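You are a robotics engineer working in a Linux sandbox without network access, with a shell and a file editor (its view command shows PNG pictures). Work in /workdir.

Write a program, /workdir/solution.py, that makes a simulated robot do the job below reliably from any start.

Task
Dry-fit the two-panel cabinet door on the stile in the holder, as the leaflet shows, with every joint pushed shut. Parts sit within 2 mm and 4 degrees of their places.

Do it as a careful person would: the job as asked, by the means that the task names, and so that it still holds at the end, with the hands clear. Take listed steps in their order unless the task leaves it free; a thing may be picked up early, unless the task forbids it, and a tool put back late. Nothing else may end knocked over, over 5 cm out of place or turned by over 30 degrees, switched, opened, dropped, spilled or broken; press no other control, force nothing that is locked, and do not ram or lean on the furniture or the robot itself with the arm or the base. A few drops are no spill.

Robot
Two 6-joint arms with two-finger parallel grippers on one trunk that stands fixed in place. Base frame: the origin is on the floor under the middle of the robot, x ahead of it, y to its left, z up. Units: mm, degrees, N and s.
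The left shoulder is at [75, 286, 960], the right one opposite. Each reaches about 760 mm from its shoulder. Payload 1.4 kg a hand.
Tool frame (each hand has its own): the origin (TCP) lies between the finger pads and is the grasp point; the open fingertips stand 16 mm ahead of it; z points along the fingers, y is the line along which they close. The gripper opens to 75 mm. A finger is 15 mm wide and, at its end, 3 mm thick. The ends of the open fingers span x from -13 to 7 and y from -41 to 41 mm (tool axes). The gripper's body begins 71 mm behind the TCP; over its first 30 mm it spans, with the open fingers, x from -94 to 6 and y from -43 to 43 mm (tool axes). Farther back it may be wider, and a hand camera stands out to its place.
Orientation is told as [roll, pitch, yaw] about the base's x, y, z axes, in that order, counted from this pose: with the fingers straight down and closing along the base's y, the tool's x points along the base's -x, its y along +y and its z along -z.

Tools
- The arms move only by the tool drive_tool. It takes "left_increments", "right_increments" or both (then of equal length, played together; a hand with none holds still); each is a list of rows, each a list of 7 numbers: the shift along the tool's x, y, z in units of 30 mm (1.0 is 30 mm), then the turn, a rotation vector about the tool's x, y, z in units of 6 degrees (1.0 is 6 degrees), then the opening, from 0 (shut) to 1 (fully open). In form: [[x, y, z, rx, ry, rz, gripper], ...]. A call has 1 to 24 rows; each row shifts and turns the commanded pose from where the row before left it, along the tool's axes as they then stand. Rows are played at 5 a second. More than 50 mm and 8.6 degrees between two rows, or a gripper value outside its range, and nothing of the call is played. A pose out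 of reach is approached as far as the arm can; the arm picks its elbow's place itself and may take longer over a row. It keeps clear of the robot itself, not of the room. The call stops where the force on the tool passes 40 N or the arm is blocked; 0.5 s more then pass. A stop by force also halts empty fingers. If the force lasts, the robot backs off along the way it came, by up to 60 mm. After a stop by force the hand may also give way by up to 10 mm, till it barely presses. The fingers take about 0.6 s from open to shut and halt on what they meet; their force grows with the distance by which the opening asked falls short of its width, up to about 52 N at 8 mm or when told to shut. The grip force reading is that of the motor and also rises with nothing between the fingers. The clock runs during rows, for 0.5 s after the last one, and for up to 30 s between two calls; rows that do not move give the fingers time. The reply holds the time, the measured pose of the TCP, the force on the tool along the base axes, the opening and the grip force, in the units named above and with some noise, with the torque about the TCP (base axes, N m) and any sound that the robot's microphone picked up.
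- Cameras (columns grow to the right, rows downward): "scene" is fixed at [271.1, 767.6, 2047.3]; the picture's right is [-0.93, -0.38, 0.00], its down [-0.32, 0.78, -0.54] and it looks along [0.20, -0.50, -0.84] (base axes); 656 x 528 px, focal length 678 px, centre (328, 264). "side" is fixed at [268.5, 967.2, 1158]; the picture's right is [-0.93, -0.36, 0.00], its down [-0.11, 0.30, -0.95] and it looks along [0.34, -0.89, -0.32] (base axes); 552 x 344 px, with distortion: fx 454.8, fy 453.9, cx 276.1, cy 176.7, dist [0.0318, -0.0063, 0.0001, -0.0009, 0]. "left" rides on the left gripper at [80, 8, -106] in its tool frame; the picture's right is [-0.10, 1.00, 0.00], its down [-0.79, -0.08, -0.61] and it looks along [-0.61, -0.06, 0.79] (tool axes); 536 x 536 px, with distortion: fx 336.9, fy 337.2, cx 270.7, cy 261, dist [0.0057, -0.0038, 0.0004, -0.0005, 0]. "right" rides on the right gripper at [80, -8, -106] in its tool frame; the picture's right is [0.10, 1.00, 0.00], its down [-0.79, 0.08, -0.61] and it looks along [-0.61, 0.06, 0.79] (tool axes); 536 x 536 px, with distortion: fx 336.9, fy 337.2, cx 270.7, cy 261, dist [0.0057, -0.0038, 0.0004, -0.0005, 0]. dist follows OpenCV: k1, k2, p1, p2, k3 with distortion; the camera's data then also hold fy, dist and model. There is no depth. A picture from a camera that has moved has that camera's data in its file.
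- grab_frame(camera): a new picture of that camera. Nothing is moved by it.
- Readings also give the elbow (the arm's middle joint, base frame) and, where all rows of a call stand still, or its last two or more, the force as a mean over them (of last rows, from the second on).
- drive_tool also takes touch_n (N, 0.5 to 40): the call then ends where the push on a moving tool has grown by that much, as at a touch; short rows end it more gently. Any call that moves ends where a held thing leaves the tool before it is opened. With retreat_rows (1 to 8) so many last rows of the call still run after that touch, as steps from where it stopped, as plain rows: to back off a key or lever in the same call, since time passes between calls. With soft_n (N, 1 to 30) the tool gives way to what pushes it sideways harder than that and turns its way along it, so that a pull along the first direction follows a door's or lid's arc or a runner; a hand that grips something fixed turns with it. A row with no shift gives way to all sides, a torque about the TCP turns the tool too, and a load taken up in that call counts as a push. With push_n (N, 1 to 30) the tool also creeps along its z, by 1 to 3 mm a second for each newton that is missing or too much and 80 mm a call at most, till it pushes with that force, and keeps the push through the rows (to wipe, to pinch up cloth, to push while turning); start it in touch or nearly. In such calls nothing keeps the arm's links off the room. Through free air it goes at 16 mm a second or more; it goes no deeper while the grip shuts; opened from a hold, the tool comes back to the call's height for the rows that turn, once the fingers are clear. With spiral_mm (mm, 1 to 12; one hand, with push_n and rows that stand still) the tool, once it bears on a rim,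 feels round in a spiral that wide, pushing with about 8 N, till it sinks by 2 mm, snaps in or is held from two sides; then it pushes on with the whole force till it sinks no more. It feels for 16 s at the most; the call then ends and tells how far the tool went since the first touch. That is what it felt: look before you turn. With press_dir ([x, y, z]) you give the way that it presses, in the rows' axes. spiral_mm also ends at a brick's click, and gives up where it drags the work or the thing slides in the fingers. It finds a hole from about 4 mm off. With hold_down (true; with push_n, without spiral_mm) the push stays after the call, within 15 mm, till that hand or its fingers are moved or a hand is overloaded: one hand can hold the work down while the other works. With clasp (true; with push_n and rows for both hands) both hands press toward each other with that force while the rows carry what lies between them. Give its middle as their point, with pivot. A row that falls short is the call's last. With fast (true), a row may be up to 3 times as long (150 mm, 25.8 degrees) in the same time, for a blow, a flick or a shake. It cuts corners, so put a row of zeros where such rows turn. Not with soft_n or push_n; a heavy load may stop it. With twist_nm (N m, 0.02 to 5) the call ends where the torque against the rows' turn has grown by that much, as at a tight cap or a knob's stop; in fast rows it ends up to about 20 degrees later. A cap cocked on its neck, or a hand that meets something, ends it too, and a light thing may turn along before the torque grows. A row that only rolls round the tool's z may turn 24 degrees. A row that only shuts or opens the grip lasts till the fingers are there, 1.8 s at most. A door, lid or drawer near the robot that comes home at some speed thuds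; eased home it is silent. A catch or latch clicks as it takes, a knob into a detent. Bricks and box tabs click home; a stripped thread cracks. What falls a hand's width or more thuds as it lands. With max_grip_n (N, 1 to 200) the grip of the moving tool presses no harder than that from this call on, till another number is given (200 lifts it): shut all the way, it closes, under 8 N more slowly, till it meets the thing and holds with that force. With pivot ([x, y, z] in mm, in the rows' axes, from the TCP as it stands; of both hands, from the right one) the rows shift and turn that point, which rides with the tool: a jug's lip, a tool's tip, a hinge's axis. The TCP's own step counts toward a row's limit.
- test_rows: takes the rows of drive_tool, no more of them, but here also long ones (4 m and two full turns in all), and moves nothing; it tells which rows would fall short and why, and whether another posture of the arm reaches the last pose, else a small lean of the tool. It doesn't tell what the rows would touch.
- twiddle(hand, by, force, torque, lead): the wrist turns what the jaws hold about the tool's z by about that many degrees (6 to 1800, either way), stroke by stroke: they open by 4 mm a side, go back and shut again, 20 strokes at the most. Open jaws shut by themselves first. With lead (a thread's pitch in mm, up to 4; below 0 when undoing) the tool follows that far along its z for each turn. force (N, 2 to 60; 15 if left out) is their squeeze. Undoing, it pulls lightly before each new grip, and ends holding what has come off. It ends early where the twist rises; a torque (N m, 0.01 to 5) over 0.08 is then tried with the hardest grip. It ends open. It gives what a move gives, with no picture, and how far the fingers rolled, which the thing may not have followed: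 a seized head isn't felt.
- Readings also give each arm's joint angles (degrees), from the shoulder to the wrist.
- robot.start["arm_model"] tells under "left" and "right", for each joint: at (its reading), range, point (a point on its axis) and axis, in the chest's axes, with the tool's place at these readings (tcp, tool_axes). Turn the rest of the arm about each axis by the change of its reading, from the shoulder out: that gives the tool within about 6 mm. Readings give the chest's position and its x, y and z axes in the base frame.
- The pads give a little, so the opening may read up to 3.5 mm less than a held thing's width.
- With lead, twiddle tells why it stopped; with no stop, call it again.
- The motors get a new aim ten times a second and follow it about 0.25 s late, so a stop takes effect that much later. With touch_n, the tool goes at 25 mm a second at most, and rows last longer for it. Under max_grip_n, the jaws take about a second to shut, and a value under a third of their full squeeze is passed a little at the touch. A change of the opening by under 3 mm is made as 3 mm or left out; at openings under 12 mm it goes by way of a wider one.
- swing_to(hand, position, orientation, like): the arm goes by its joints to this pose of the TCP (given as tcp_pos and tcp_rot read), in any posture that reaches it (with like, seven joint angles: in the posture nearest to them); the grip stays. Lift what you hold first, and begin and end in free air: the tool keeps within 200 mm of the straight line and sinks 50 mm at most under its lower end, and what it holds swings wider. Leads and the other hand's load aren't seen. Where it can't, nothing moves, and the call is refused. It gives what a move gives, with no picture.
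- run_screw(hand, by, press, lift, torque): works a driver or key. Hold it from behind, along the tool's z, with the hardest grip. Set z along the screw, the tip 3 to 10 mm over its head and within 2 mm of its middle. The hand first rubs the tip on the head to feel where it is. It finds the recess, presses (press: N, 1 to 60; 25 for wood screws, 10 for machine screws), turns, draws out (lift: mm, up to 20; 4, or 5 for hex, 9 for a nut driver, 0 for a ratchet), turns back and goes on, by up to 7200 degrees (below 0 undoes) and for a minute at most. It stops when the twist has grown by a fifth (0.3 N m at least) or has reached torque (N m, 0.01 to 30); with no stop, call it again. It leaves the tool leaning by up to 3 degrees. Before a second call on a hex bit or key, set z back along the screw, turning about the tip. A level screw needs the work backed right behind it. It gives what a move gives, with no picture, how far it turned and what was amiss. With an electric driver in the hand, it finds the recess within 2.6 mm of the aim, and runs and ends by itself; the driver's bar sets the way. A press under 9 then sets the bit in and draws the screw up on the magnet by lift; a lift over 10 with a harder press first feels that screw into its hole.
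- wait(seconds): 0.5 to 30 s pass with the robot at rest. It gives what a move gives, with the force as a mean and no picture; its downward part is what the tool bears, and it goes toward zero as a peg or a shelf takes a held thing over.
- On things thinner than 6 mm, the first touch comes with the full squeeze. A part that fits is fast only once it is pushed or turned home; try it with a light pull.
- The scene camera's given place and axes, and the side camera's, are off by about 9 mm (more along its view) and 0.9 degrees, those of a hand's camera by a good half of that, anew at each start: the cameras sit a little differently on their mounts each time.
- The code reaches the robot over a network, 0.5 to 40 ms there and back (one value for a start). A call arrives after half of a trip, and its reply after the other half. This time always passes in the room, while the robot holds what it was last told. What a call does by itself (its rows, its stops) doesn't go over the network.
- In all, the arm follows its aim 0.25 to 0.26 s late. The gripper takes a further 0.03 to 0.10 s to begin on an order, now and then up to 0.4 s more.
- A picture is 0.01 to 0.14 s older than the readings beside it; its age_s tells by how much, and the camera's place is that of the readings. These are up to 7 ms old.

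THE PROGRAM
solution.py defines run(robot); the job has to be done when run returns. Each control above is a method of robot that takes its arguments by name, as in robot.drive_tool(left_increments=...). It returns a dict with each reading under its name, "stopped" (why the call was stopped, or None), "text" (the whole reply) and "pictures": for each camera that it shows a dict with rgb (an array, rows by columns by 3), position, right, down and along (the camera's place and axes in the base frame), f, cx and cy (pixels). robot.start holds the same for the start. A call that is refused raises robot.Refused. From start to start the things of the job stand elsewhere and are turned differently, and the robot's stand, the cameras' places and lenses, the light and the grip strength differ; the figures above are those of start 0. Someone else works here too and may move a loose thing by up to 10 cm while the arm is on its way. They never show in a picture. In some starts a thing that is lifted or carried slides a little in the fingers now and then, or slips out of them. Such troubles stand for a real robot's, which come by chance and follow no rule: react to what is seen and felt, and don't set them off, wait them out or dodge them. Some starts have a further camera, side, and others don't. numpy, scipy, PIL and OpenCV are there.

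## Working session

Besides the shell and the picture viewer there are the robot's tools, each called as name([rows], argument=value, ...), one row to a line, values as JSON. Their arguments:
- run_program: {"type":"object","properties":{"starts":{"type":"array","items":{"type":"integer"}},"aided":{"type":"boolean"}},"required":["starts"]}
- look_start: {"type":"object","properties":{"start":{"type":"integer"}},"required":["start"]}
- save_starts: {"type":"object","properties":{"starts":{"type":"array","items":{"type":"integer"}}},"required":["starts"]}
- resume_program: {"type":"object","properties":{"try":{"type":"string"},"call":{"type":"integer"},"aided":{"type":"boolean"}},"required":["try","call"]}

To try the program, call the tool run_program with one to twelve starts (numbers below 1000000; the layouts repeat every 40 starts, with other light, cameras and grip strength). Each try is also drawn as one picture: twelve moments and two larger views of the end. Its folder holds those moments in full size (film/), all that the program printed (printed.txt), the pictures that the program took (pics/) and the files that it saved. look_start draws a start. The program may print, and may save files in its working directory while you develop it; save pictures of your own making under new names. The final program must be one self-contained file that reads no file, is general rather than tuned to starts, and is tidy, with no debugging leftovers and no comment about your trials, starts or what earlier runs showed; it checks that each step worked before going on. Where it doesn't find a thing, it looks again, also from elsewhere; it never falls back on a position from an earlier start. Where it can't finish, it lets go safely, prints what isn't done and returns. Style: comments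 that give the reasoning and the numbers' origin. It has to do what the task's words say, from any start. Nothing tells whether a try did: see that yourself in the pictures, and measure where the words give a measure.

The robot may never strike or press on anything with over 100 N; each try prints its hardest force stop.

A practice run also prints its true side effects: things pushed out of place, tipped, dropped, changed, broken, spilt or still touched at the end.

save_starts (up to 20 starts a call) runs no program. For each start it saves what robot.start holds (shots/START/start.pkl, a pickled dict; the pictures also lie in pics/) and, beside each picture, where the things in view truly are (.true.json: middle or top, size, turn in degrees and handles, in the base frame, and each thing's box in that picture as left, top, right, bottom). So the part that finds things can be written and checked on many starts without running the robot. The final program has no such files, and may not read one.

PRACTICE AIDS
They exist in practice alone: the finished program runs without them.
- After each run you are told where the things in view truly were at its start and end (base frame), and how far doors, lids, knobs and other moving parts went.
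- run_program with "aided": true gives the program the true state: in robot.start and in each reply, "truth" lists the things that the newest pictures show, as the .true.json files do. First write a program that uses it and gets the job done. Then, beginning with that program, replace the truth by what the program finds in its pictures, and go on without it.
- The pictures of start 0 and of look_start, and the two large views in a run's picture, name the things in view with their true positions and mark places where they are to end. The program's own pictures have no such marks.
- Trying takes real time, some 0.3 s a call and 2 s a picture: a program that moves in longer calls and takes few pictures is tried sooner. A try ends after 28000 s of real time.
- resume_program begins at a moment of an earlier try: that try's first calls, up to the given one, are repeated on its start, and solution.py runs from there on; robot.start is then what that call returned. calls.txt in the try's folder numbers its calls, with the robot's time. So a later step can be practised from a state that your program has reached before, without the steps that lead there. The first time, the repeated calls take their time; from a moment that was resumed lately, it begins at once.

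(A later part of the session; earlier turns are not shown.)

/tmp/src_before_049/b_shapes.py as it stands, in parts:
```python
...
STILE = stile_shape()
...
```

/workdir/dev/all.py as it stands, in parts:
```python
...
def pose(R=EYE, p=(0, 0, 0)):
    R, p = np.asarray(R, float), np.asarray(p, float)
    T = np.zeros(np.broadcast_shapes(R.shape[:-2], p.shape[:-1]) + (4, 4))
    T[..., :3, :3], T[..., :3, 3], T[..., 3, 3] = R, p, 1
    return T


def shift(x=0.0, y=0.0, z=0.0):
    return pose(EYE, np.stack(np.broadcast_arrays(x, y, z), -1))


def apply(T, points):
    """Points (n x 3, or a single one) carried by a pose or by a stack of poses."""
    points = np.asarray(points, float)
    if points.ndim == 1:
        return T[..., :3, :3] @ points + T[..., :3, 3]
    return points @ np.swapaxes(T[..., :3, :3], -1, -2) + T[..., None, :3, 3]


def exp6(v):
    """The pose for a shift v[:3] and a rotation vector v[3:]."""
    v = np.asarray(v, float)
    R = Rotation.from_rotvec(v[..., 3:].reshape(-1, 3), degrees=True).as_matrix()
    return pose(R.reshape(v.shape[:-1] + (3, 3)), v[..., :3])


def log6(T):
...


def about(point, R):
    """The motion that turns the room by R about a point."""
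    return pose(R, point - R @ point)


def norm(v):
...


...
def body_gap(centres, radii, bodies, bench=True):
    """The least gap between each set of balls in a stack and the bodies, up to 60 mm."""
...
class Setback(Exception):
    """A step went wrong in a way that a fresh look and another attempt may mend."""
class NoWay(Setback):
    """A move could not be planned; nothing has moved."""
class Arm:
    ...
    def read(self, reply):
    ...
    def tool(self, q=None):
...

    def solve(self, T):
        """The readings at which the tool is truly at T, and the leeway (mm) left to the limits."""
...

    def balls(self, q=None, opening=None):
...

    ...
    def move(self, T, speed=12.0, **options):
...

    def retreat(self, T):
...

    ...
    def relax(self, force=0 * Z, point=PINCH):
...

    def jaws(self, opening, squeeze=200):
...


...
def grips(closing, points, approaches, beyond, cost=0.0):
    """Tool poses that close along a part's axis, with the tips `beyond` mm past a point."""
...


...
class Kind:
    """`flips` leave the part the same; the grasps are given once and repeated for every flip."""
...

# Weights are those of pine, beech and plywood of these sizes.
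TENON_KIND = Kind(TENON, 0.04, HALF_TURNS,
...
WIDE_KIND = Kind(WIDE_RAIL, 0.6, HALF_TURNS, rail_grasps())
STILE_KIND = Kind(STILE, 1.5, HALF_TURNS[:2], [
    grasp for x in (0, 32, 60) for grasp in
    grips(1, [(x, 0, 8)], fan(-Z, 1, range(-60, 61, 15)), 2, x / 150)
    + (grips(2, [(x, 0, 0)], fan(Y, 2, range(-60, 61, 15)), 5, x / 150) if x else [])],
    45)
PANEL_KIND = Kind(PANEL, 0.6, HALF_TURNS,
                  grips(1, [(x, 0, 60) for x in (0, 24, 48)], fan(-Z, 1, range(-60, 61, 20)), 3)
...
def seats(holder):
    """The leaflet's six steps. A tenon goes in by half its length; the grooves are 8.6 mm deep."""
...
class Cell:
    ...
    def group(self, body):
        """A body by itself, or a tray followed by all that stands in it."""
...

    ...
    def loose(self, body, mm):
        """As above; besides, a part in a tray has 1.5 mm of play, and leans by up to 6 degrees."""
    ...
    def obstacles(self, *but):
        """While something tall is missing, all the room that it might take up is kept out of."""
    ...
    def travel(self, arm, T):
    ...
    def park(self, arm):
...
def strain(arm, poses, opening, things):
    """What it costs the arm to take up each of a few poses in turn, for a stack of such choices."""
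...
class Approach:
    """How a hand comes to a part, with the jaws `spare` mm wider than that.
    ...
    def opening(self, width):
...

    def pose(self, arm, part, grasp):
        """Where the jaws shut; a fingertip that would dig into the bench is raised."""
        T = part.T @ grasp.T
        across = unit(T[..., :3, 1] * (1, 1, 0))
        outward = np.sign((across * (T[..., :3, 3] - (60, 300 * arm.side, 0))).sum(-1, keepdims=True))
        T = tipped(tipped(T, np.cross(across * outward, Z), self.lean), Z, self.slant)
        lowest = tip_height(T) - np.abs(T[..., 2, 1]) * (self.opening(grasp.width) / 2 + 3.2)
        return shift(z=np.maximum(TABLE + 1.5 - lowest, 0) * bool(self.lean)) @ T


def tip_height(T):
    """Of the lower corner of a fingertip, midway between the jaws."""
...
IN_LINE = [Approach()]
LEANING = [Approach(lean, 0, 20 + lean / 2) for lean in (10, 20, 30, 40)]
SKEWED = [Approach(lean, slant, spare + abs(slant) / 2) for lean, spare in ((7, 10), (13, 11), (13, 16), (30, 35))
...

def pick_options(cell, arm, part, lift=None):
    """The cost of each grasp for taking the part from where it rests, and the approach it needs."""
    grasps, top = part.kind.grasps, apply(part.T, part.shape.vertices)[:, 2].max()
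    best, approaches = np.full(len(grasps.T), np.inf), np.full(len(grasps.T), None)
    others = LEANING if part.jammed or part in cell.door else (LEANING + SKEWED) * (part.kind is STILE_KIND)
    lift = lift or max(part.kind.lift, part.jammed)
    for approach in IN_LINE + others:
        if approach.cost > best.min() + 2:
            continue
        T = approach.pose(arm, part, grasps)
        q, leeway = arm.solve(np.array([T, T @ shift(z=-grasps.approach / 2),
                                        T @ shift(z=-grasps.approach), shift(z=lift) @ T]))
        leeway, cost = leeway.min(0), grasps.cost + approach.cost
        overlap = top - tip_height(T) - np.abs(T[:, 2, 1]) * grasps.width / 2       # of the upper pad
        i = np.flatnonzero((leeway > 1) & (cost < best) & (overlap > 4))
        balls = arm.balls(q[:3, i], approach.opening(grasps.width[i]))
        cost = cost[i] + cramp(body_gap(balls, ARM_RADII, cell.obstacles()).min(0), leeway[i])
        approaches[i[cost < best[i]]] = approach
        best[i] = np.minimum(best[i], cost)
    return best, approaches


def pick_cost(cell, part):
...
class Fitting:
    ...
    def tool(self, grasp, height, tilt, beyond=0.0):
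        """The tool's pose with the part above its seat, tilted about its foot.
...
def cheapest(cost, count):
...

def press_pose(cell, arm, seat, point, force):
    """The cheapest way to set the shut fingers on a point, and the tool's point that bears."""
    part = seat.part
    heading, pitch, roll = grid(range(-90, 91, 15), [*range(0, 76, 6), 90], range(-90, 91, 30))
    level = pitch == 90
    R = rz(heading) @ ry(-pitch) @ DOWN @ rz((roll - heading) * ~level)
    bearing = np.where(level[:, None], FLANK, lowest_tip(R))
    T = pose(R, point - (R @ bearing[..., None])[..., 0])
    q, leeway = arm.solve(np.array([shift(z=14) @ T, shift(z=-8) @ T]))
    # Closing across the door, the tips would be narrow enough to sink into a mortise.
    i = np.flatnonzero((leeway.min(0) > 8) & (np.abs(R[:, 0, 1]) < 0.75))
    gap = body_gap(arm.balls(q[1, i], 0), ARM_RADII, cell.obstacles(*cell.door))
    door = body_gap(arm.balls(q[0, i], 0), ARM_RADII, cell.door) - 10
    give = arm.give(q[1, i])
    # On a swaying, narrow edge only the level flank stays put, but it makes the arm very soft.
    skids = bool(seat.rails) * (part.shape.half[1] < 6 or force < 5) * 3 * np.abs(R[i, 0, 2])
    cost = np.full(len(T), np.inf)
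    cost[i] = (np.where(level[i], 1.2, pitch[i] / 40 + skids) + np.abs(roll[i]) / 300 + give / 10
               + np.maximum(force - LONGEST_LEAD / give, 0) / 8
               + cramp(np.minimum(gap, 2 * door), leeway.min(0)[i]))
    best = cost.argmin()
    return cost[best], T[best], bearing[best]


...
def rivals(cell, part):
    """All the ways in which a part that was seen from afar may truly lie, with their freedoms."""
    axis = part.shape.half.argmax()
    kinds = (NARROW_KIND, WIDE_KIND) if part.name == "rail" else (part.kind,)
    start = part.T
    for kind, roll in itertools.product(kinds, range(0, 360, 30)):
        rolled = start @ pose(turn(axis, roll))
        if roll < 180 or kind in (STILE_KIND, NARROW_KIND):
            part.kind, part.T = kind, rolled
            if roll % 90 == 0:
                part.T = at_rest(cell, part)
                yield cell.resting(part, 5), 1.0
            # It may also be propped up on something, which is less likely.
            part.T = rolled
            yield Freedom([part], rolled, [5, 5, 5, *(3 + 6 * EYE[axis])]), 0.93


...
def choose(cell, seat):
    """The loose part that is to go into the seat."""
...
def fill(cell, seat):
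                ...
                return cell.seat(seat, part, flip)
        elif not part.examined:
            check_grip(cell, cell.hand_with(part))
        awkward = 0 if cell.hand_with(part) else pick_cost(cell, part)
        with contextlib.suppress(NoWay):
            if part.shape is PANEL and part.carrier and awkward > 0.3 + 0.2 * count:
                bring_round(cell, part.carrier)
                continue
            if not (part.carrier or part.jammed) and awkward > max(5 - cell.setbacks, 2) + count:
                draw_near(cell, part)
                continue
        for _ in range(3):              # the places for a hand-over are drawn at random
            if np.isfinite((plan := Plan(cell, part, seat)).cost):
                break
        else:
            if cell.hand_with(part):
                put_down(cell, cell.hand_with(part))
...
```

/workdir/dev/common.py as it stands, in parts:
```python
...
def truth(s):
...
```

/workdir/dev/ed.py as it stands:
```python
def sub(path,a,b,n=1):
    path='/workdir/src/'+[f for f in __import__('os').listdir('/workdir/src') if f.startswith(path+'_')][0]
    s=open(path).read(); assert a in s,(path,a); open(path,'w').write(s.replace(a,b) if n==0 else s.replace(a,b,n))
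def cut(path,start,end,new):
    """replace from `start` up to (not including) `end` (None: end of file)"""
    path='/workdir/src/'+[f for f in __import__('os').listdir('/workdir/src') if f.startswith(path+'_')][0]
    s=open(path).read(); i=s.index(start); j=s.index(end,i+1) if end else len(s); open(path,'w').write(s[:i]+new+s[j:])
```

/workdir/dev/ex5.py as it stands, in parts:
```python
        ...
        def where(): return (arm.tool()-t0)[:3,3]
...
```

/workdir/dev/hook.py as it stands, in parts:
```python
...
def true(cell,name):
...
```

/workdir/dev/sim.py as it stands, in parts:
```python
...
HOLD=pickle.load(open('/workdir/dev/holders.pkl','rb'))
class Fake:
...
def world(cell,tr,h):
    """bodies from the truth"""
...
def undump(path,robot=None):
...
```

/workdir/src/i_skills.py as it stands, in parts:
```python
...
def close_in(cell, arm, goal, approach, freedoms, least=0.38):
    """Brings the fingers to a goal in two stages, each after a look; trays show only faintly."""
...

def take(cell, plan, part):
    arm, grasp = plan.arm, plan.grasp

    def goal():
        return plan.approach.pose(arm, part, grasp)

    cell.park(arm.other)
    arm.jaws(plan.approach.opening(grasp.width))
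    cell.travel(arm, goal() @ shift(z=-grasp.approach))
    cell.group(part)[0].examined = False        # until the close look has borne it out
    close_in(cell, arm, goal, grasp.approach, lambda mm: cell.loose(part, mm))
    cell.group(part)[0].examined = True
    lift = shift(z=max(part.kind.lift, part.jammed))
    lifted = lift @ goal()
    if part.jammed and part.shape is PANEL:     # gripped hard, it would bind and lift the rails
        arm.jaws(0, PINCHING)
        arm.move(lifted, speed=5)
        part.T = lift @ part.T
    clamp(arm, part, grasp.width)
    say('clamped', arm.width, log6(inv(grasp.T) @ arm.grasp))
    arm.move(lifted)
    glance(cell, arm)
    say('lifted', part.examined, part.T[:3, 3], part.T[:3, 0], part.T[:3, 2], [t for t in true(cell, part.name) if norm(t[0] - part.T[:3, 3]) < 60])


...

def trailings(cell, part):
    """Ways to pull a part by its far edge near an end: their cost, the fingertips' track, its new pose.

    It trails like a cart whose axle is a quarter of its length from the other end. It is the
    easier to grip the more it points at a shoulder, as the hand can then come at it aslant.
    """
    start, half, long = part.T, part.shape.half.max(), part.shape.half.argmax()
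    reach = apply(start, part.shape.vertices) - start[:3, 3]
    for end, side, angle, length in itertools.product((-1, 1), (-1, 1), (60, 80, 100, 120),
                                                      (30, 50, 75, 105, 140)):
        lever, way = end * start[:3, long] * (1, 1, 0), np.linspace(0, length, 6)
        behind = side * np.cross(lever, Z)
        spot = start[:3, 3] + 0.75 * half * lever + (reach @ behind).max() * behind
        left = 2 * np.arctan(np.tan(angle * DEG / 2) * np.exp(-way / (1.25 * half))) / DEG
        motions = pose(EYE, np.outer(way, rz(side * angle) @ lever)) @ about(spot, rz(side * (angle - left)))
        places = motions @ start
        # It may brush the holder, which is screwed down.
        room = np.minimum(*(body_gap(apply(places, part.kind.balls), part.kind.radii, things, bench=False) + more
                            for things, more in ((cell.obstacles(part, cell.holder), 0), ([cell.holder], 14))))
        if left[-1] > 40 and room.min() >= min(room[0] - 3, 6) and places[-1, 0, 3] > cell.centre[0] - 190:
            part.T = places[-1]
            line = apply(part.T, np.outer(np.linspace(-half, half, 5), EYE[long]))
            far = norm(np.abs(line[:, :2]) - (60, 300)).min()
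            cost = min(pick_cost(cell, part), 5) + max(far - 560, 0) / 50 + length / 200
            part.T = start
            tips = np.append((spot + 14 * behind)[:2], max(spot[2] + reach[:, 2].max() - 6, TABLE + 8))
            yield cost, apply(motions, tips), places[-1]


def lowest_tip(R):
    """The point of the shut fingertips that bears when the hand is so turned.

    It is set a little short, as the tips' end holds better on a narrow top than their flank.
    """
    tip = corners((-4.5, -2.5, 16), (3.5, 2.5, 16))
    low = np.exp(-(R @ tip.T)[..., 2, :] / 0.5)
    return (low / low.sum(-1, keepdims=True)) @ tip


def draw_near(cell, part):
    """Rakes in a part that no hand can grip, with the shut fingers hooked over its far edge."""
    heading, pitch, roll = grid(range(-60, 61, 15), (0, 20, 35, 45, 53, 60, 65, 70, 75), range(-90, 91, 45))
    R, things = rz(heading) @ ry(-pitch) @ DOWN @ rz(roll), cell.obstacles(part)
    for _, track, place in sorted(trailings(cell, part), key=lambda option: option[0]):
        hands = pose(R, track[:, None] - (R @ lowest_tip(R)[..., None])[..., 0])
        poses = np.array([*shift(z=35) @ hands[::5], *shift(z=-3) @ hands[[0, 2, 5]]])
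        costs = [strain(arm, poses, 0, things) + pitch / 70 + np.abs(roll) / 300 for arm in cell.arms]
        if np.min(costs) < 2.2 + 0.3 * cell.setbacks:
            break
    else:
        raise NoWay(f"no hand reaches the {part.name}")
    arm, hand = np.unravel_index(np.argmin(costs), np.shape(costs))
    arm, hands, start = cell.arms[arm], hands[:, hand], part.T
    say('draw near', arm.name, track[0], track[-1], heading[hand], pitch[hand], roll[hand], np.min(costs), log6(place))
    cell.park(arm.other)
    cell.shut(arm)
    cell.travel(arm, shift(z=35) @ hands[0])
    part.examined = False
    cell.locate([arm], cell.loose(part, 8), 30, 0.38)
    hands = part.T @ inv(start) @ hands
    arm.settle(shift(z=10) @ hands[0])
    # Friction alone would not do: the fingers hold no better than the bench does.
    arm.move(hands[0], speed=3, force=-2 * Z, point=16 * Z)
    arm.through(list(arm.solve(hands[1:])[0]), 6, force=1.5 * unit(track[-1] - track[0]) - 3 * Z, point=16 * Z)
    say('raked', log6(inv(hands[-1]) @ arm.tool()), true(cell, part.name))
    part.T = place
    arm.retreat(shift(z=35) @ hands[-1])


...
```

```bash
cd /workdir; PYTHONPATH=dev python3 - <<'E'
from ed import *
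sub('f','''STILE_KIND = Kind(STILE, 1.5, HALF_TURNS[:2], [
    grasp for x in (0, 32, 60) for grasp in
    grips(1, [(x, 0, 8)], fan(-Z, 1, range(-60, 61, 15)), 2, x / 150)
    + (grips(2, [(x, 0, 0)], fan(Y, 2, range(-60, 61, 15)), 5, x / 150) if x else [])],
    45)
''','''STILE_KIND = Kind(STILE, 1.5, HALF_TURNS[:2], stile_grasps(0, 32, 60), 45)
# Gripped so far from its middle, a stile would swing down in the jaws; it can only be dragged.
STILE_ENDS = Kind(STILE, 0.75, HALF_TURNS[:2], stile_grasps(88, 125, 168)).grasps
''')
sub('f','''# Weights are those of''','''def stile_grasps(*places):
    angles = range(-60, 61, 15)
    return [grasp for x in places for grasp in grips(1, [(x, 0, 8)], fan(-Z, 1, angles), 2, x / 150)
            + (grips(2, [(x, 0, 0)], fan(Y, 2, angles), 5, x / 150) if x else [])]


# Weights are those of''')
sub('h','''def pick_options(cell, arm, part, lift=None):''','''def pick_options(cell, arm, part, lift=None, grasps=None):''')
sub('h','''    grasps, top = part.kind.grasps, apply''','''    grasps, top = grasps or part.kind.grasps, apply''')
E
grep -n "MORTISES\s*=\|MORTISES," src/b_shapes.py; cat > dev/t53.py <<'E'
from sim import *
def cells():
    for n in (14,25,6,1,34):
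        cell=Cell(Fake(n)); h=HOLD[n][1]; h=np.round((h[:2]-[-3,-10])/50)*50+[-3,-10]; W=world(cell,truth(n),h); cell.missing=[]
        for a in cell.arms: a.q=a.parked
        cell.seats=seats(cell.holder)
        yield n,cell
    yield 134,undump('/workdir/runs/047_start134/state0194.pkl',Fake(14))
if __name__=='__main__':
  for n,cell in cells():
    part=choose(cell,cell.seats[0])
    for arm in cell.arms:
        c,a=pick_options(cell,arm,part,8,STILE_ENDS)
        for i in cheapest(c,3): print(n,arm.name,'%.1f'%c[i],apply(STILE_ENDS.T[i],PINCH),STILE_ENDS.T[i][:3,2],vars(a[i]))
E
cd dev; python3 t53.py
```

```text
9:MORTISES = (-157.5, 0.0, 157.5)         # along a stile, from its middle
25 left 6.3 [-89.4   1.4   0. ] [ 0.7 -0.7  0. ] {'lean': 13, 'slant': 25, 'spare': 28.5, 'cost': 4.9579}
25 left 6.4 [-89.    1.7   0. ] [ 0.5 -0.9  0. ] {'lean': 13, 'slant': 25, 'spare': 28.5, 'cost': 4.9579}
25 left 6.8 [-126.4    1.4    0. ] [ 0.7 -0.7  0. ] {'lean': 13, 'slant': 25, 'spare': 23.5, 'cost': 4.9579}
6 left 3.5 [86.7  0.  12.8] [ 0.3  0.  -1. ] {'lean': 40, 'slant': 0, 'spare': 40.0, 'cost': 2.5600000000000005}
6 left 3.7 [166.7   0.   12.8] [ 0.3  0.  -1. ] {'lean': 40, 'slant': 0, 'spare': 40.0, 'cost': 2.5600000000000005}
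6 left 3.7 [168.   0.  13.] [ 0.  0. -1.] {'lean': 40, 'slant': 0, 'spare': 40.0, 'cost': 2.5600000000000005}
1 left 2.8 [-170.5    0.    12.3] [ 0.5 -0.  -0.9] {'lean': 30, 'slant': 0, 'spare': 35.0, 'cost': 1.44}
1 left 2.8 [-127.5    0.    12.3] [ 0.5 -0.  -0.9] {'lean': 30, 'slant': 0, 'spare': 35.0, 'cost': 1.44}
1 left 2.9 [-128.5    0.    11.5] [ 0.7 -0.  -0.7] {'lean': 30, 'slant': 0, 'spare': 35.0, 'cost': 1.44}
1 right 2.4 [125.   0.  13.] [ 0.  0. -1.] {'lean': 30, 'slant': 0, 'spare': 35.0, 'cost': 1.44}
1 right 2.5 [88.  0. 13.] [ 0.  0. -1.] {'lean': 30, 'slant': 0, 'spare': 35.0, 'cost': 1.44}
1 right 2.5 [89.3  0.  12.8] [-0.3  0.  -1. ] {'lean': 30, 'slant': 0, 'spare': 35.0, 'cost': 1.44}
34 left 3.2 [-89.    1.7   0. ] [ 0.5 -0.9  0. ] {'lean': 13, 'slant': 8, 'spare': 20.0, 'cost': 1.4304000000000001}
34 left 3.2 [-126.     1.7    0. ] [ 0.5 -0.9  0. ] {'lean': 13, 'slant': 8, 'spare': 20.0, 'cost': 1.4304000000000001}
34 left 3.3 [-169.4    1.4    0. ] [ 0.7 -0.7  0. ] {'lean': 13, 'slant': 8, 'spare': 20.0, 'cost': 1.4304000000000001}
34 right 6.8 [167.5   1.9  -0. ] [ 0.3 -1.   0. ] {'lean': 13, 'slant': 25, 'spare': 28.5, 'cost': 4.9579}
```

```bash
cd /workdir/dev; cat > t54.py <<'E'
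from t53 import *
for n,cell in cells():
    if n not in (14,134): continue
    part=choose(cell,cell.seats[0]); arm=cell.right; g=STILE_ENDS; top=apply(part.T, part.shape.vertices)[:, 2].max()
    if n==134: part.T=shift(801-785,-244+271)@part.T
    for lean in (13,20,30,40,45,50,55,60):
      for slant in (0,-12,12):
        ap=Approach(lean,slant,20+lean/2); T=ap.pose(arm,part,g)
        q,lw=arm.solve(np.array([T,T@shift(z=-g.approach),shift(z=8)@T])); lw=lw.min(0)
        ov=top-tip_height(T)-np.abs(T[:,2,1])*g.width/2
        i=np.flatnonzero(T[:,2,2]<-0.3); i=i[lw[i].argmax()]
        gap=body_gap(arm.balls(q[:2,[i]],ap.opening(g.width[[i]])),ARM_RADII,cell.obstacles(part)).min()
        gp=body_gap(arm.balls(q[:2,[i]],ap.opening(g.width[[i]])),ARM_RADII,[part],bench=False).min()
        print(n,lean,slant,'leeway %.0f overlap %.0f gap %.0f own %.0f'%(lw[i],ov[i],gap,gp),apply(g.T[i],PINCH),g.T[i][:3,2])
E
python3 t54.py
```

```text
14 13 0 leeway -107 overlap 17 gap -4 own 60 [-128.5    0.    11.5] [ 0.7 -0.  -0.7]
14 13 -12 leeway -64 overlap 17 gap -6 own 26 [-92.3   0.   10.5] [ 0.9 -0.  -0.5]
14 13 12 leeway -117 overlap 15 gap -23 own 60 [-166.7    0.    12.8] [-0.3  0.  -1. ]
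14 20 0 leeway -78 overlap 15 gap 8 own 37 [-170.5    0.    12.3] [ 0.5 -0.  -0.9]
14 20 -12 leeway -45 overlap 16 gap -2 own 6 [-129.3    0.    10.5] [ 0.9 -0.  -0.5]
14 20 12 leeway -87 overlap 14 gap -5 own 45 [-166.7    0.    12.8] [-0.3  0.  -1. ]
14 30 0 leeway -38 overlap 13 gap 11 own -3 [-170.5    0.    12.3] [ 0.5 -0.  -0.9]
14 30 -12 leeway -18 overlap 13 gap 12 own -2 [-171.5    0.    11.5] [ 0.7 -0.  -0.7]
14 30 12 leeway -45 overlap 12 gap -20 own 4 [-166.7    0.    12.8] [-0.3  0.  -1. ]
14 40 0 leeway -3 overlap 10 gap 8 own 11 [-170.5    0.    12.3] [ 0.5 -0.  -0.9]
14 40 -12 leeway 10 overlap 11 gap 7 own 8 [-171.5    0.    11.5] [ 0.7 -0.  -0.7]
14 40 12 leeway -7 overlap 9 gap -26 own 10 [-166.7    0.    12.8] [-0.3  0.  -1. ]
14 45 0 leeway 13 overlap 9 gap 5 own 7 [-170.5    0.    12.3] [ 0.5 -0.  -0.9]
14 45 -12 leeway 23 overlap 10 gap 5 own 7 [-171.5    0.    11.5] [ 0.7 -0.  -0.7]
14 45 12 leeway 9 overlap 8 gap -18 own 7 [-166.7    0.    12.8] [-0.3  0.  -1. ]
14 50 0 leeway 26 overlap 8 gap 3 own 5 [-170.5    0.    12.3] [ 0.5 -0.  -0.9]
14 50 -12 leeway 33 overlap 8 gap 2 own 5 [-171.5    0.    11.5] [ 0.7 -0.  -0.7]
14 50 12 leeway 24 overlap 7 gap -16 own 6 [-166.7    0.    12.8] [-0.3  0.  -1. ]
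14 55 0 leeway 38 overlap 5 gap 2 own 3 [-170.5    0.    12.3] [ 0.5 -0.  -0.9]
14 55 -12 leeway 42 overlap 5 gap 2 own 3 [-171.5    0.    11.5] [ 0.7 -0.  -0.7]
14 55 12 leeway 36 overlap 5 gap -21 own 4 [-166.7    0.    12.8] [-0.3  0.  -1. ]
14 60 0 leeway 47 overlap 2 gap 2 own 1 [-170.5    0.    12.3] [ 0.5 -0.  -0.9]
14 60 -12 leeway 50 overlap 2 gap -8 own 1 [-170.5    0.    12.3] [ 0.5 -0.  -0.9]
14 60 12 leeway 46 overlap 2 gap -25 own 1 [-166.7    0.    12.8] [-0.3  0.  -1. ]
134 13 0 leeway -69 overlap 8 gap 1 own 6 [169.4   1.4  -0. ] [-0.7 -0.7  0. ]
134 13 -12 leeway -28 overlap 8 gap -16 own -2 [126.7   1.   -0. ] [-0.9 -0.5  0. ]
134 13 12 leeway -85 overlap 8 gap -4 own 20 [168.5   1.9  -0. ] [-0.3 -1.   0. ]
134 20 0 leeway -42 overlap 0 gap 2 own 5 [169.4   1.4  -0. ] [-0.7 -0.7  0. ]
134 20 -12 leeway -8 overlap 0 gap -12 own 10 [169.7   1.   -0. ] [-0.9 -0.5  0. ]
134 20 12 leeway -55 overlap 0 gap -1 own 2 [168.5   1.9  -0. ] [-0.3 -1.   0. ]
134 30 0 leeway -5 overlap -10 gap 2 own 10 [169.    1.7  -0. ] [-0.5 -0.9  0. ]
134 30 -12 leeway 18 overlap -10 gap -6 own 6 [169.7   1.   -0. ] [-0.9 -0.5  0. ]
134 30 12 leeway -14 overlap -10 gap 2 own 18 [168.5   1.9  -0. ] [-0.3 -1.   0. ]
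134 40 0 leeway 30 overlap -19 gap 2 own 2 [169.    1.7  -0. ] [-0.5 -0.9  0. ]
134 40 -12 leeway 44 overlap -19 gap 3 own 1 [169.4   1.4  -0. ] [-0.7 -0.7  0. ]
134 40 12 leeway 23 overlap -19 gap 2 own 1 [168.5   1.9  -0. ] [-0.3 -1.   0. ]
134 45 0 leeway 45 overlap -23 gap 2 own -1 [169.    1.7  -0. ] [-0.5 -0.9  0. ]
134 45 -12 leeway 56 overlap -23 gap 2 own -2 [169.4   1.4  -0. ] [-0.7 -0.7  0. ]
134 45 12 leeway 39 overlap -23 gap 2 own -2 [168.5   1.9  -0. ] [-0.3 -1.   0. ]
134 50 0 leeway 58 overlap -27 gap 2 own -3 [169.    1.7  -0. ] [-0.5 -0.9  0. ]
134 50 -12 leeway 66 overlap -27 gap 2 own -3 [169.4   1.4  -0. ] [-0.7 -0.7  0. ]
134 50 12 leeway 54 overlap -27 gap -14 own -4 [167.5   1.9  -0. ] [ 0.3 -1.   0. ]
134 55 0 leeway 63 overlap -30 gap 2 own -4 [169.    1.7  -0. ] [-0.5 -0.9  0. ]
134 55 -12 leeway 75 overlap -30 gap 2 own -5 [169.4   1.4  -0. ] [-0.7 -0.7  0. ]
134 55 12 leeway 61 overlap -30 gap -22 own -4 [168.   2.  -0.] [ 0. -1.  0.]
134 60 0 leeway 68 overlap -33 gap -12 own -5 [168.5   1.9  -0. ] [-0.3 -1.   0. ]
134 60 -12 leeway 78 overlap -33 gap -8 own -6 [169.    1.7  -0. ] [-0.5 -0.9  0. ]
134 60 12 leeway 64 overlap -33 gap -27 own -4 [168.   2.  -0.] [ 0. -1.  0.]
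```

```bash
cd /workdir; sed -n 60,125p runs/045_start65/trace.txt | grep -v "still\|] groove\|] above\|] look\|show" | cut -c1-220; ls runs | grep "start25$\|start105$\|start145$"
```

```text
[70]     ev 114 margin 14.8 [22.5 10.  65. ]
[70] examine rail left share 0.94/226 like 1.00 [551.5 542.3 753.4  72.5 -64.  -64.4]
[70] ===== lower stile
[72] draw near left [704.1 345.3 761.7] [661.6 400.9 761.7] 40.0 [679.4 267.  750.8 -72.6  63.3 -64. ]
[85]     ev 70 margin 30.5 [180.   10.   22.5]
[85] examine stile left share 0.76/195 like 0.65 [689.2 265.3 750.8 -68.8  69.5 -70.2]
[87]     ev 70 margin 17.4 [180.   10.   22.5]
[87] examine stile left share 0.75/200 like 0.67 [689.5 266.6 751.  -68.9  69.3 -70.2]
[91]     ev 39 margin 3.5 [180.   10.   22.5]
[91] examine stile right share 0.63/183 like 0.57 [692.5 265.  754.4 -90.6  91.4 -51.8]
[95]     ev 55 margin 20.0 [180.   10.   22.5]
[95] examine stile left share 0.73/167 like 0.67 [689.6 265.5 750.9 -68.8  69.3 -70.1]
[97] find stile 0.77 [689.7 231.4 751.5  69.1 -69.5 -69.4]
[99]     ev 111 margin 65.1 [180.   10.   22.5]
[99] examine stile left share 1.00/186 like 0.95 [688.7 228.8 750.9 -68.9  69.6 -70.2]
[99] plan 7.1 left [-67.8  -7.8  -0.   41.8 100.8 100.8] {'lean': 13, 'slant': 16, 'spare': 24.0, 'cost': 2.9104} None
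[108] clamped 44.6 [-11.3   0.  -10.6  -0.    1.4   0. ]
[110] lifted False [709.5 233.2 786.4] [ 0.3 -1.   0. ] [0.9 0.3 0.2] [([688.0, 194.0, 778.0], -75.0, 81)]
[115] check grip [-52.   99.7] [ 18.7   0.1  -3.2  -1.4 -17.2   2. ]
[115] plan 2.3 left [-83.1 -15.9  -0.3  54.2  89.   92.6] None None
[130] plan 0.8 right [ 31.1 -10.5   0.1 -90.    0.2   0.1] None (np.float64(-4.0), 21)
[135] line 7 [ 8.4  1.4  6.5 10.2  1.4  9. ]
[142] line 4 [ 0.2 -0.3  0.2 -1.6 -0.3  2.2]
[149] line 4 [-2.4 -0.3 -4.6 -1.5 -0.3 -2. ]
[156] line 4 [0.4 2.5 5.4 2.  2.6 2.2]
[163] line 4 [ 1.2 -1.5 -4.3 -1.5 -1.5 -1.9]
[166] wedge [2.  8.  6.5] [ 0.5 -6.2 28.1  0.5 -5.8 30. ] [-0.8 -0.3 -0.6] 44.6
[167] wedge [3 8 0] [ 1.8 -1.  23.2  1.8 -0.6 27. ] [-4.4 -0.9  1. ] 44.6
[168] wedge [4. 4. 0.] [ 1.5 -0.7 19.2  1.5 -1.6 23.9] [-2.8 -0.3  0.3] 44.6
[169] wedge [9 4 0] [ 1.1  0.2 18.   1.  -1.9 21.5] [-5.7 -2.8  2.8] 44.6
[171] entered [-0.   0.5 20.4 -0.  -1.3 21.2] [-5.7 -2.8  2.8] []
```

```bash
cd /workdir; PYTHONPATH=dev python3 - <<'E'
from ed import *
import re
s=open('src/i_skills.py').read()
a=s.index('def lowest_tip('); b=s.index('def draw_near('); tip=s[a:b]
cut('i','def trailings(','# -----','''def tows(cell, part):
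    """Ways to drag a stile by its end: the cost, the arm, its grasp and approach, and the new place."""
    start, things, kind = part.T, cell.obstacles(part), part.kind
    x, y, angle = cell.rng.uniform((-220, -260, -70), (20, 260, 70), (2500, 3)).T
    places = shift(x, y) @ about(start[:3, 3], rz(angle)) @ start
    places = places[(body_gap(apply(places, kind.balls), kind.radii, things, bench=False) > 15)
                    & (np.abs(places[:, :2, 3] - cell.centre) < (190, 520)).all(1)]
    downward = kind.grasps.T[(start @ kind.grasps.T)[:, 2, 2] < -0.45]
    for arm in cell.arms:
        costs, approaches = pick_options(cell, arm, part, 10, STILE_ENDS)
        lacking = np.maximum(30 - arm.solve(places[:, None] @ downward)[1].max(1), 0)
        for i in cheapest(costs, 5):
            grasp = STILE_ENDS[i]
            first = approaches[i].pose(arm, part, grasp)
            ways = log6(inv(first) @ places @ grasp.T)
            paths = shift(z=10) @ first @ exp6(np.linspace(0, ways, 7))
            room = body_gap(apply(paths @ inv(grasp.T), kind.balls), kind.radii, things, bench=False)
            cost = costs[i] + lacking / 30 + norm(ways * (1, 1, 1, 2, 2, 2)) / 300 - np.minimum(room[0], 0) / 10
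            n = cheapest(np.where(room.min(0) >= np.minimum(room[0] - 2, 8), cost, np.inf), 40)
            cost = cost[n] + strain(arm, paths[:, n], grasp.width, things)
            for k in cheapest(cost, 1):
                yield cost[k], arm, grasp, approaches[i], places[n[k]]


def draw_near(cell, part):
    """Drags a stile whose middle is out of reach to where it is easy to take."""
    start = part.T
    if not (options := list(tows(cell, part))):
        raise NoWay("no hand reaches the stile")
    cost, arm, grasp, approach, place = min(options, key=lambda option: option[0])
    say('draw near %.1f' % cost, arm.name, apply(grasp.T, PINCH), vars(approach), log6(start), log6(place))
    reach_for(cell, arm, part, grasp, approach)
    first, part.examined = arm.tool(), False
    arm.jaws(0)
    say('pinched', arm.width)
    try:
        if abs(arm.width - grasp.width) > 8:
            raise Setback("the jaws did not close on the stile")
        arm.move(shift(z=10) @ first, speed=4)
        arm.move(shift(z=10) @ place @ grasp.T, speed=8)
        arm.move(place @ grasp.T, speed=4)
        part.T = place
        say('towed', log6(inv(place @ grasp.T) @ arm.tool()), true(cell, part.name))
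    finally:
        arm.relax()
        arm.jaws(arm.width + 20)
    arm.retreat(arm.tool() @ shift(z=-grasp.approach))


''')
sub('i','''    cost, arm, grasp, approach, place = min(options, key=lambda option: option[0])
''','''    _, arm, grasp, approach, place = min(options, key=lambda option: option[0])
''')
sub('i',"say('draw near %.1f' % cost,","say('draw near %.1f' % _,")
sub('i','''    start = part.T
    if not (options''','''    if not (options''')
sub('i','log6(start), log6(place))','log6(part.T), log6(place))')
sub('j','def press_pose(',tip+'def press_pose(')
cut('i','def take(','    lift = shift(z=max(','''def reach_for(cell, arm, part, grasp, approach):
    """Brings the open jaws round a loose part."""
    def goal():
        return approach.pose(arm, part, grasp)

    cell.park(arm.other)
    arm.jaws(approach.opening(grasp.width))
    cell.travel(arm, goal() @ shift(z=-grasp.approach))
    cell.group(part)[0].examined = False        # until the close look has borne it out
    close_in(cell, arm, goal, grasp.approach, lambda mm: cell.loose(part, mm))
    cell.group(part)[0].examined = True


def take(cell, plan, part):
    arm, grasp = plan.arm, plan.grasp
    reach_for(cell, arm, part, grasp, plan.approach)
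''')
sub('i','    lifted = lift @ goal()\n','    lifted = lift @ plan.approach.pose(arm, part, grasp)\n')
sub('h','for lean in (10, 20, 30, 40)]','for lean in (10, 20, 30, 40, 47)]')
sub('l','''            if not (part.carrier or part.jammed) and awkward''','''            if part.shape is STILE and not part.jammed and awkward''')
E
cat > dev/t55.py <<'E'
from t53 import *
for n,cell in cells():
    part=choose(cell,cell.seats[0]); t=time.time(); start=part.T
    if n==134: start=part.T=shift(801-785,-244+271)@part.T
    o=sorted(tows(cell,part),key=lambda o:o[0]); print(n,'%.1fs'%(time.time()-t),pick_cost(cell,part),start[:3,3],start[:3,0])
    for c,arm,g,ap,pl in o[:3]:
        part.T=pl; print('  %.1f'%c,arm.name,apply(g.T,PINCH),ap.lean,ap.slant,pl[:3,3],pl[:3,0],'pick %.1f'%pick_cost(cell,part)); part.T=start
E
cd dev; python3 t55.py
```

```text
14 1.6s inf [ 806.  -200.   762.5] [0.3 1.  0. ]
  5.9 right [-170.5    0.    12.3] 47 0 [ 753.6 -314.3  762.5] [0.9 0.5 0. ] pick 0.6
  6.2 right [-128.5    0.    11.5] 47 0 [ 753.6 -314.3  762.5] [0.9 0.5 0. ] pick 0.6
  6.5 right [-171.5    0.    11.5] 47 0 [ 753.6 -314.3  762.5] [0.9 0.5 0. ] pick 0.6
25 0.7s inf [677. 176. 750.] [-0.1 -1.   0. ]
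6 1.0s 3.578832622322693 [719.  164.  762.5] [0. 1. 0.]
1 1.3s 2.5048558509228123 [695.  -37.  762.5] [-0. -1.  0.]
  3.9 left [-171.5    0.    11.5] 30 0 [711.4 122.6 762.5] [ 0.5 -0.9  0. ] pick 0.7
  4.0 left [-128.5    0.    11.5] 30 0 [711.4 122.6 762.5] [ 0.5 -0.9  0. ] pick 0.7
  4.0 left [-170.5    0.    12.3] 30 0 [711.4 122.6 762.5] [ 0.5 -0.9  0. ] pick 0.7
34 0.9s 2.5871459487365307 [631.  14. 750.] [-0.1 -1.   0. ]
  4.4 left [-126.     1.7    0. ] 13 8 [645.6 264.  750. ] [ 0.5 -0.9  0. ] pick 0.8
  4.7 left [-169.     1.7    0. ] 13 8 [645.6 264.  750. ] [ 0.5 -0.9  0. ] pick 0.8
  4.8 left [-168.5    1.9    0. ] 13 8 [645.6 264.  750. ] [ 0.5 -0.9  0. ] pick 0.8
134 0.5s inf [ 800.8 -243.6  751.4] [-0.3 -0.9  0. ]
```

```bash
cd /workdir/dev; cat > t56.py <<'E'
from t53 import *
for n,cell in cells():
    if n not in (25,6): continue
    part=choose(cell,cell.seats[0])
    start, things, kind = part.T, cell.obstacles(part), part.kind
    x, y, angle = cell.rng.uniform((-220, -260, -70), (20, 260, 70), (2500, 3)).T
    places = shift(x, y) @ about(start[:3, 3], rz(angle)) @ start
    places = places[(body_gap(apply(places, kind.balls), kind.radii, things, bench=False) > 15)
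                    & (np.abs(places[:, :2, 3] - cell.centre) < (190, 520)).all(1)]
    print(n,len(places))
    arm=cell.left
    costs, approaches = pick_options(cell, arm, part, 10, STILE_ENDS)
    for i in cheapest(costs, 5):
        grasp = STILE_ENDS[i]
        first = approaches[i].pose(arm, part, grasp)
        ways = log6(inv(first) @ places @ grasp.T)
        paths = shift(z=10) @ first @ exp6(np.linspace(0, ways, 7))
        room = body_gap(apply(paths @ inv(grasp.T), kind.balls), kind.radii, things, bench=False)
        ok=room.min(0) >= np.minimum(room[0] - 2, 8)
        q,lw=arm.solve(paths[:,ok])
        st=strain(arm, paths[:, ok], grasp.width, things) if ok.any() else np.array([])
        print(costs[i],first[:3,3],first[:3,2],(first@inv(grasp.T))[:3,0],'room0',room[0,0].round(),'ok',ok.sum(),'reach',(lw.min(0)>1).sum(),'fin',np.isfinite(st).sum())
        for k in np.flatnonzero(ok)[:6]: print('    ',places[k,:3,3],places[k,:3,0],arm.solve(paths[:,k])[1].round())
E
python3 t56.py
```

```text
25 30
6.330710562928738 [678.  270.7 765. ] [ 0.4 -0.6 -0.7] [ 0.4 -0.9 -0. ] room0 27.0 ok 27 reach 0 fin 0
     [687.8 292.9 750. ] [ 0. -1.  0.] [  13.   -7.  -29.  -52.  -76. -101. -126.]
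     [684.3 253.4 750. ] [ 0.2 -1.   0. ] [ 13.  -1. -16. -31. -48. -65. -82.]
     [693.9 225.4 750. ] [ 0.1 -1.   0. ] [ 13.  -2. -18. -35. -52. -70. -88.]
     [696.2  48.9 750. ] [ 0.1 -1.   0. ] [ 13.  -1. -15. -30. -46. -62. -80.]
     [679.4 321.7 750. ] [ 0. -1.  0.] [  13.   -8.  -32.  -58.  -85. -112. -139.]
     [686.3 246.  750. ] [-0. -1.  0.] [  13.   -8.  -31.  -55.  -80. -104. -129.]
6.423479356292558 [678.3 268.4 766.9] [ 0.4 -0.4 -0.8] [ 0.4 -0.9  0. ] room0 27.0 ok 27 reach 0 fin 0
     [687.8 292.9 750. ] [ 0. -1.  0.] [   8.  -12.  -34.  -57.  -81. -105. -129.]
     [684.3 253.4 750. ] [ 0.2 -1.   0. ] [  8.  -6. -21. -36. -52. -68. -85.]
     [693.9 225.4 750. ] [ 0.1 -1.   0. ] [  8.  -7. -23. -40. -56. -73. -90.]
     [696.2  48.9 750. ] [ 0.1 -1.   0. ] [  8.  -5. -19. -33. -49. -65. -82.]
     [679.4 321.7 750. ] [ 0. -1.  0.] [   8.  -14.  -38.  -63.  -89. -116. -143.]
     [686.3 246.  750. ] [-0. -1.  0.] [   8.  -14.  -37.  -60.  -84. -108. -131.]
6.758004248745703 [679.9 307.6 764.4] [ 0.4 -0.6 -0.7] [ 0.4 -0.9 -0. ] room0 41.0 ok 27 reach 0 fin 0
     [687.8 292.9 750. ] [ 0. -1.  0.] [   4.  -17.  -40.  -64.  -89. -114. -139.]
     [684.3 253.4 750. ] [ 0.2 -1.   0. ] [  4. -10. -25. -40. -57. -73. -90.]
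     [693.9 225.4 750. ] [ 0.1 -1.   0. ] [  4. -11. -27. -44. -60. -78. -95.]
     [696.2  48.9 750. ] [ 0.1 -1.   0. ] [  4.  -8. -20. -34. -48. -63. -78.]
     [679.4 321.7 750. ] [ 0. -1.  0.] [   4.  -19.  -45.  -72. -100. -128. -155.]
     [686.3 246.  750. ] [-0. -1.  0.] [   4.  -19.  -43.  -68.  -93. -118. -142.]
6.881096777342282 [680.7 299.2 766.5] [ 0.3  0.1 -0.9] [-0.5 -0.9 -0. ] room0 -20.0 ok 30 reach 2 fin 0
     [687.8 292.9 750. ] [ 0. -1.  0.] [  1. -12. -27. -42. -59. -76. -93.]
     [684.3 253.4 750. ] [ 0.2 -1.   0. ] [  1. -12. -26. -41. -57. -73. -89.]
     [693.9 225.4 750. ] [ 0.1 -1.   0. ] [   1.  -14.  -31.  -48.  -65.  -83. -101.]
     [696.2  48.9 750. ] [ 0.1 -1.   0. ] [   1.  -19.  -42.  -67.  -92. -117. -143.]
     [679.4 321.7 750. ] [ 0. -1.  0.] [  1. -11. -24. -38. -53. -70. -87.]
     [686.3 246.  750. ] [-0. -1.  0.] [  1. -13. -29. -44. -61. -77. -94.]
6.938639427957485 [682.1 339.6 766.3] [ 0.4  0.4 -0.8] [-0.5 -0.9 -0. ] room0 -20.0 ok 30 reach 2 fin 0
     [687.8 292.9 750. ] [ 0. -1.  0.] [  9.   4. -13. -32. -51. -71. -92.]
     [684.3 253.4 750. ] [ 0.2 -1.   0. ] [  9.   4. -14. -32. -51. -71. -91.]
     [693.9 225.4 750. ] [ 0.1 -1.   0. ] [   9.    2.  -18.  -39.  -60.  -82. -103.]
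     [696.2  48.9 750. ] [ 0.1 -1.   0. ] [   9.   -4.  -31.  -60.  -89. -119. -149.]
     [679.4 321.7 750. ] [ 0. -1.  0.] [  9.   6. -10. -27. -45. -64. -84.]
     [686.3 246.  750. ] [-0. -1.  0.] [  9.   3. -15. -34. -53. -73. -93.]
6 97
3.549430149954017 [716.4 248.5 782. ] [ 0.6  0.2 -0.7] [ 0.  1. -0.] room0 23.0 ok 63 reach 0 fin 0
     [729.8 280.9 762.5] [-0.1  1.   0. ] [  33.    9.  -17.  -46.  -76. -106. -137.]
     [697.4 364.5 762.5] [-0.3  0.9  0. ] [ 33.  18.   0. -21. -45. -71. -98.]
     [732.2 306.8 762.5] [-0.6  0.8  0. ] [  33.   15.   -6.  -29.  -54.  -80. -105.]
     [728.  318.2 762.5] [-0.4  0.9  0. ] [  33.   13.  -10.  -35.  -62.  -90. -119.]
     [726.3 241.4 762.5] [-0.2  1.   0. ] [  33.   10.  -15.  -41.  -69.  -97. -126.]
     [694.1 384.5 762.5] [-0.4  0.9  0. ] [ 33.  19.   2. -19. -43. -70. -99.]
3.682506803344364 [719.2 328.5 782. ] [ 0.6  0.2 -0.7] [ 0.  1. -0.] room0 23.0 ok 64 reach 0 fin 0
     [729.8 280.9 762.5] [-0.1  1.   0. ] [  33.    8.  -19.  -49.  -79. -111. -142.]
     [697.4 364.5 762.5] [-0.3  0.9  0. ] [ 33.  20.   3. -17. -40. -64. -91.]
     [732.2 306.8 762.5] [-0.6  0.8  0. ] [ 33.  22.   9.  -8. -26. -45. -65.]
     [728.  318.2 762.5] [-0.4  0.9  0. ] [  33.   16.   -4.  -26.  -51.  -76. -103.]
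     [726.3 241.4 762.5] [-0.2  1.   0. ] [  33.   12.  -12.  -37.  -63.  -90. -117.]
     [694.1 384.5 762.5] [-0.4  0.9  0. ] [ 33.  20.   4. -17. -40. -65. -93.]
3.689130838179963 [719.1 332.1 782.4] [ 0.6 -0.  -0.8] [0. 1. 0.] room0 23.0 ok 64 reach 0 fin 0
     [729.8 280.9 762.5] [-0.1  1.   0. ] [  31.    7.  -20.  -48.  -78. -109. -140.]
     [697.4 364.5 762.5] [-0.3  0.9  0. ] [ 31.  18.   1. -18. -41. -65. -91.]
     [732.2 306.8 762.5] [-0.6  0.8  0. ] [ 31.  18.   3. -15. -34. -54. -74.]
     [728.  318.2 762.5] [-0.4  0.9  0. ] [  31.   14.   -6.  -29.  -54.  -79. -106.]
     [726.3 241.4 762.5] [-0.2  1.   0. ] [  31.   10.  -14.  -39.  -65.  -91. -118.]
     [694.1 384.5 762.5] [-0.4  0.9  0. ] [ 31.  19.   2. -18. -41. -66. -93.]
3.6951704273371515 [719.4 335.7 782. ] [ 0.6 -0.3 -0.7] [0. 1. 0.] room0 23.0 ok 64 reach 0 fin 0
     [729.8 280.9 762.5] [-0.1  1.   0. ] [  29.    4.  -25.  -55.  -86. -118. -150.]
     [697.4 364.5 762.5] [-0.3  0.9  0. ] [ 29.  17.   0. -19. -41. -65. -91.]
     [732.2 306.8 762.5] [-0.6  0.8  0. ] [ 29.  23.  13.   1. -13. -29. -45.]
     [728.  318.2 762.5] [-0.4  0.9  0. ] [ 29.  14.  -5. -26. -49. -73. -98.]
     [726.3 241.4 762.5] [-0.2  1.   0. ] [  29.    9.  -14.  -39.  -64.  -91. -117.]
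     [694.1 384.5 762.5] [-0.4  0.9  0. ] [ 29.  17.   1. -19. -42. -67. -94.]
3.703357497719679 [719.6 325.1 780.8] [ 0.6  0.5 -0.7] [0. 1. 0.] room0 22.0 ok 64 reach 0 fin 0
     [729.8 280.9 762.5] [-0.1  1.   0. ] [  30.    7.  -19.  -46.  -75. -105. -136.]
     [697.4 364.5 762.5] [-0.3  0.9  0. ] [ 30.  17.  -0. -21. -43. -68. -95.]
     [732.2 306.8 762.5] [-0.6  0.8  0. ] [ 30.  14.  -6. -29. -52. -75. -97.]
     [728.  318.2 762.5] [-0.4  0.9  0. ] [  30.   12.  -10.  -34.  -60.  -87. -115.]
     [726.3 241.4 762.5] [-0.2  1.   0. ] [  30.    9.  -15.  -41.  -68.  -95. -122.]
     [694.1 384.5 762.5] [-0.4  0.9  0. ] [ 30.  17.   1. -19. -42. -68. -95.]
```

```bash
cd /workdir; grep -n "\.pose(arm" src/*.py; PYTHONPATH=dev python3 - <<'E'
from ed import *
sub('h','''    def pose(self, arm, part, grasp):
        """Where the jaws shut; a fingertip that would dig into the bench is raised."""
        T = part.T @ grasp.T''','''    def pose(self, arm, place, grasp):
        """Where the jaws shut on a part at a place; a tip that would dig into the bench is raised."""
        T = place @ grasp.T''')
sub('h','approach.pose(arm, part, grasps)','approach.pose(arm, part.T, grasps)')
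sub('i','pose(arm, part, grasp)','pose(arm, part.T, grasp)',0)
sub('j','pose(arm, part, grasp)','pose(arm, part.T, grasp)',0)
cut('i','def tows(','def draw_near(','''def tows(cell, part):
    """Ways to drag a stile by its end: the cost, the arm, its grasp and approach, and its last pose."""
    start, things, kind = part.T, cell.obstacles(part), part.kind
    x, y, angle = cell.rng.normal(0, (70, 110, 35), (6000, 3)).T
    places = shift(x, y) @ about(start[:3, 3], rz(angle)) @ start
    places = places[(body_gap(apply(places, kind.balls), kind.radii, things, bench=False) > 15)
                    & (np.abs(places[:, :2, 3] - cell.centre) < (190, 520)).all(1)][:1500]
    downward = kind.grasps.T[(start @ kind.grasps.T)[:, 2, 2] < -0.45]
    for arm in cell.arms:
        costs, approaches = pick_options(cell, arm, part, 10, STILE_ENDS)
        lacking = np.maximum(30 - arm.solve(places[:, None] @ downward)[1].max(1), 0)
        for i in cheapest(costs, 6):
            grasp = STILE_ENDS[i]
            first, lasts = approaches[i].pose(arm, start, grasp), LEANING[0].pose(arm, places, grasp)
            ways = log6(inv(first) @ lasts)
            paths = shift(z=10) @ first @ exp6(np.linspace(0, ways, 7))
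            room = body_gap(apply(paths @ inv(grasp.T), kind.balls), kind.radii, things, bench=False)
            free = (room.min(0) >= np.minimum(room[0] - 2, 8)) & (arm.solve(paths)[1].min(0) > 1)
            cost = costs[i] + lacking / 30 + norm(ways * (1, 1, 1, 2, 2, 2)) / 300 + np.maximum(-room[0], 0) / 10
            n = cheapest(np.where(free, cost, np.inf), 40)
            cost = cost[n] + strain(arm, paths[:, n], grasp.width, things)
            for k in cheapest(cost, 1):
                yield cost[k], arm, grasp, approaches[i], places[n[k]]


''')
sub('i','''        arm.move(shift(z=10) @ place @ grasp.T, speed=8)
        arm.move(place @ grasp.T, speed=4)
        part.T = place
        say('towed', log6(inv(place @ grasp.T) @ arm.tool()), true(cell, part.name))''','''        arm.move(shift(z=10) @ last, speed=8)
        arm.move(last, speed=4)
        part.T = place
        say('towed', log6(inv(last) @ arm.tool()), true(cell, part.name))''')
sub('i','''    first, part.examined = arm.tool(), False
''','''    first, last, part.examined = arm.tool(), LEANING[0].pose(arm, place, grasp), False
''')
sub('i','and approach, and its last pose."""','and approach, and the new place."""')
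E
cd dev; python3 t55.py
```

```text
src/h_plan.py:68:        T = approach.pose(arm, part, grasps)
src/i_skills.py:68:        return approach.pose(arm, part, grasp)
src/i_skills.py:82:    lifted = lift @ plan.approach.pose(arm, part, grasp)
src/i_skills.py:151:            first = approaches[i].pose(arm, part, grasp)
src/j_fitting.py:446:        return approach.pose(arm, part, grasp)
14 6.1s inf [ 806.  -200.   762.5] [0.3 1.  0. ]
  5.8 right [-170.5    0.    12.3] 47 0 [ 764.7 -290.6  762.5] [0.8 0.6 0. ] pick 2.6
  6.2 right [-128.5    0.    11.5] 47 0 [ 767.2 -324.2  762.5] [0.9 0.5 0. ] pick 0.7
  6.4 right [-171.5    0.    11.5] 47 0 [ 764.7 -290.6  762.5] [0.8 0.6 0. ] pick 2.6
25 9.0s inf [677. 176. 750.] [-0.1 -1.   0. ]
  6.8 left [-89.4   1.4   0. ] 13 25 [727.3 194.1 750. ] [ 0.6 -0.8  0. ] pick 2.8
  7.5 left [-126.4    1.4    0. ] 13 25 [727.3 194.1 750. ] [ 0.6 -0.8  0. ] pick 2.8
  7.8 left [-89.    1.7   0. ] 13 25 [715.8 173.3 750. ] [ 0.4 -0.9  0. ] pick 1.5
6 10.2s 3.578832622322693 [719.  164.  762.5] [0. 1. 0.]
  4.4 left [169.3   0.   12.8] 40 0 [714.6 299.4 762.5] [-0.7  0.7  0. ] pick 0.6
  4.9 left [168.   0.  13.] 40 0 [714.6 299.4 762.5] [-0.7  0.7  0. ] pick 0.6
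1 19.0s 2.5048558509228123 [695.  -37.  762.5] [-0. -1.  0.]
  3.7 left [-170.5    0.    12.3] 30 0 [745.5 135.3 762.5] [ 0.7 -0.7  0. ] pick 0.6
  3.8 left [-171.5    0.    11.5] 30 0 [745.5 135.3 762.5] [ 0.7 -0.7  0. ] pick 0.6
  3.8 left [-128.5    0.    11.5] 30 0 [745.5 135.3 762.5] [ 0.7 -0.7  0. ] pick 0.6
34 8.1s 2.5871459487365307 [631.  14. 750.] [-0.1 -1.   0. ]
  4.0 left [-126.     1.7    0. ] 13 8 [693.6 129.  750. ] [ 0.5 -0.9  0. ] pick 1.1
  4.0 left [-169.4    1.4    0. ] 13 8 [693.6 129.  750. ] [ 0.5 -0.9  0. ] pick 1.1
  4.1 left [-89.    1.7   0. ] 13 8 [693.6 129.  750. ] [ 0.5 -0.9  0. ] pick 1.1
134 1.1s inf [ 800.8 -243.6  751.4] [-0.3 -0.9  0. ]
```

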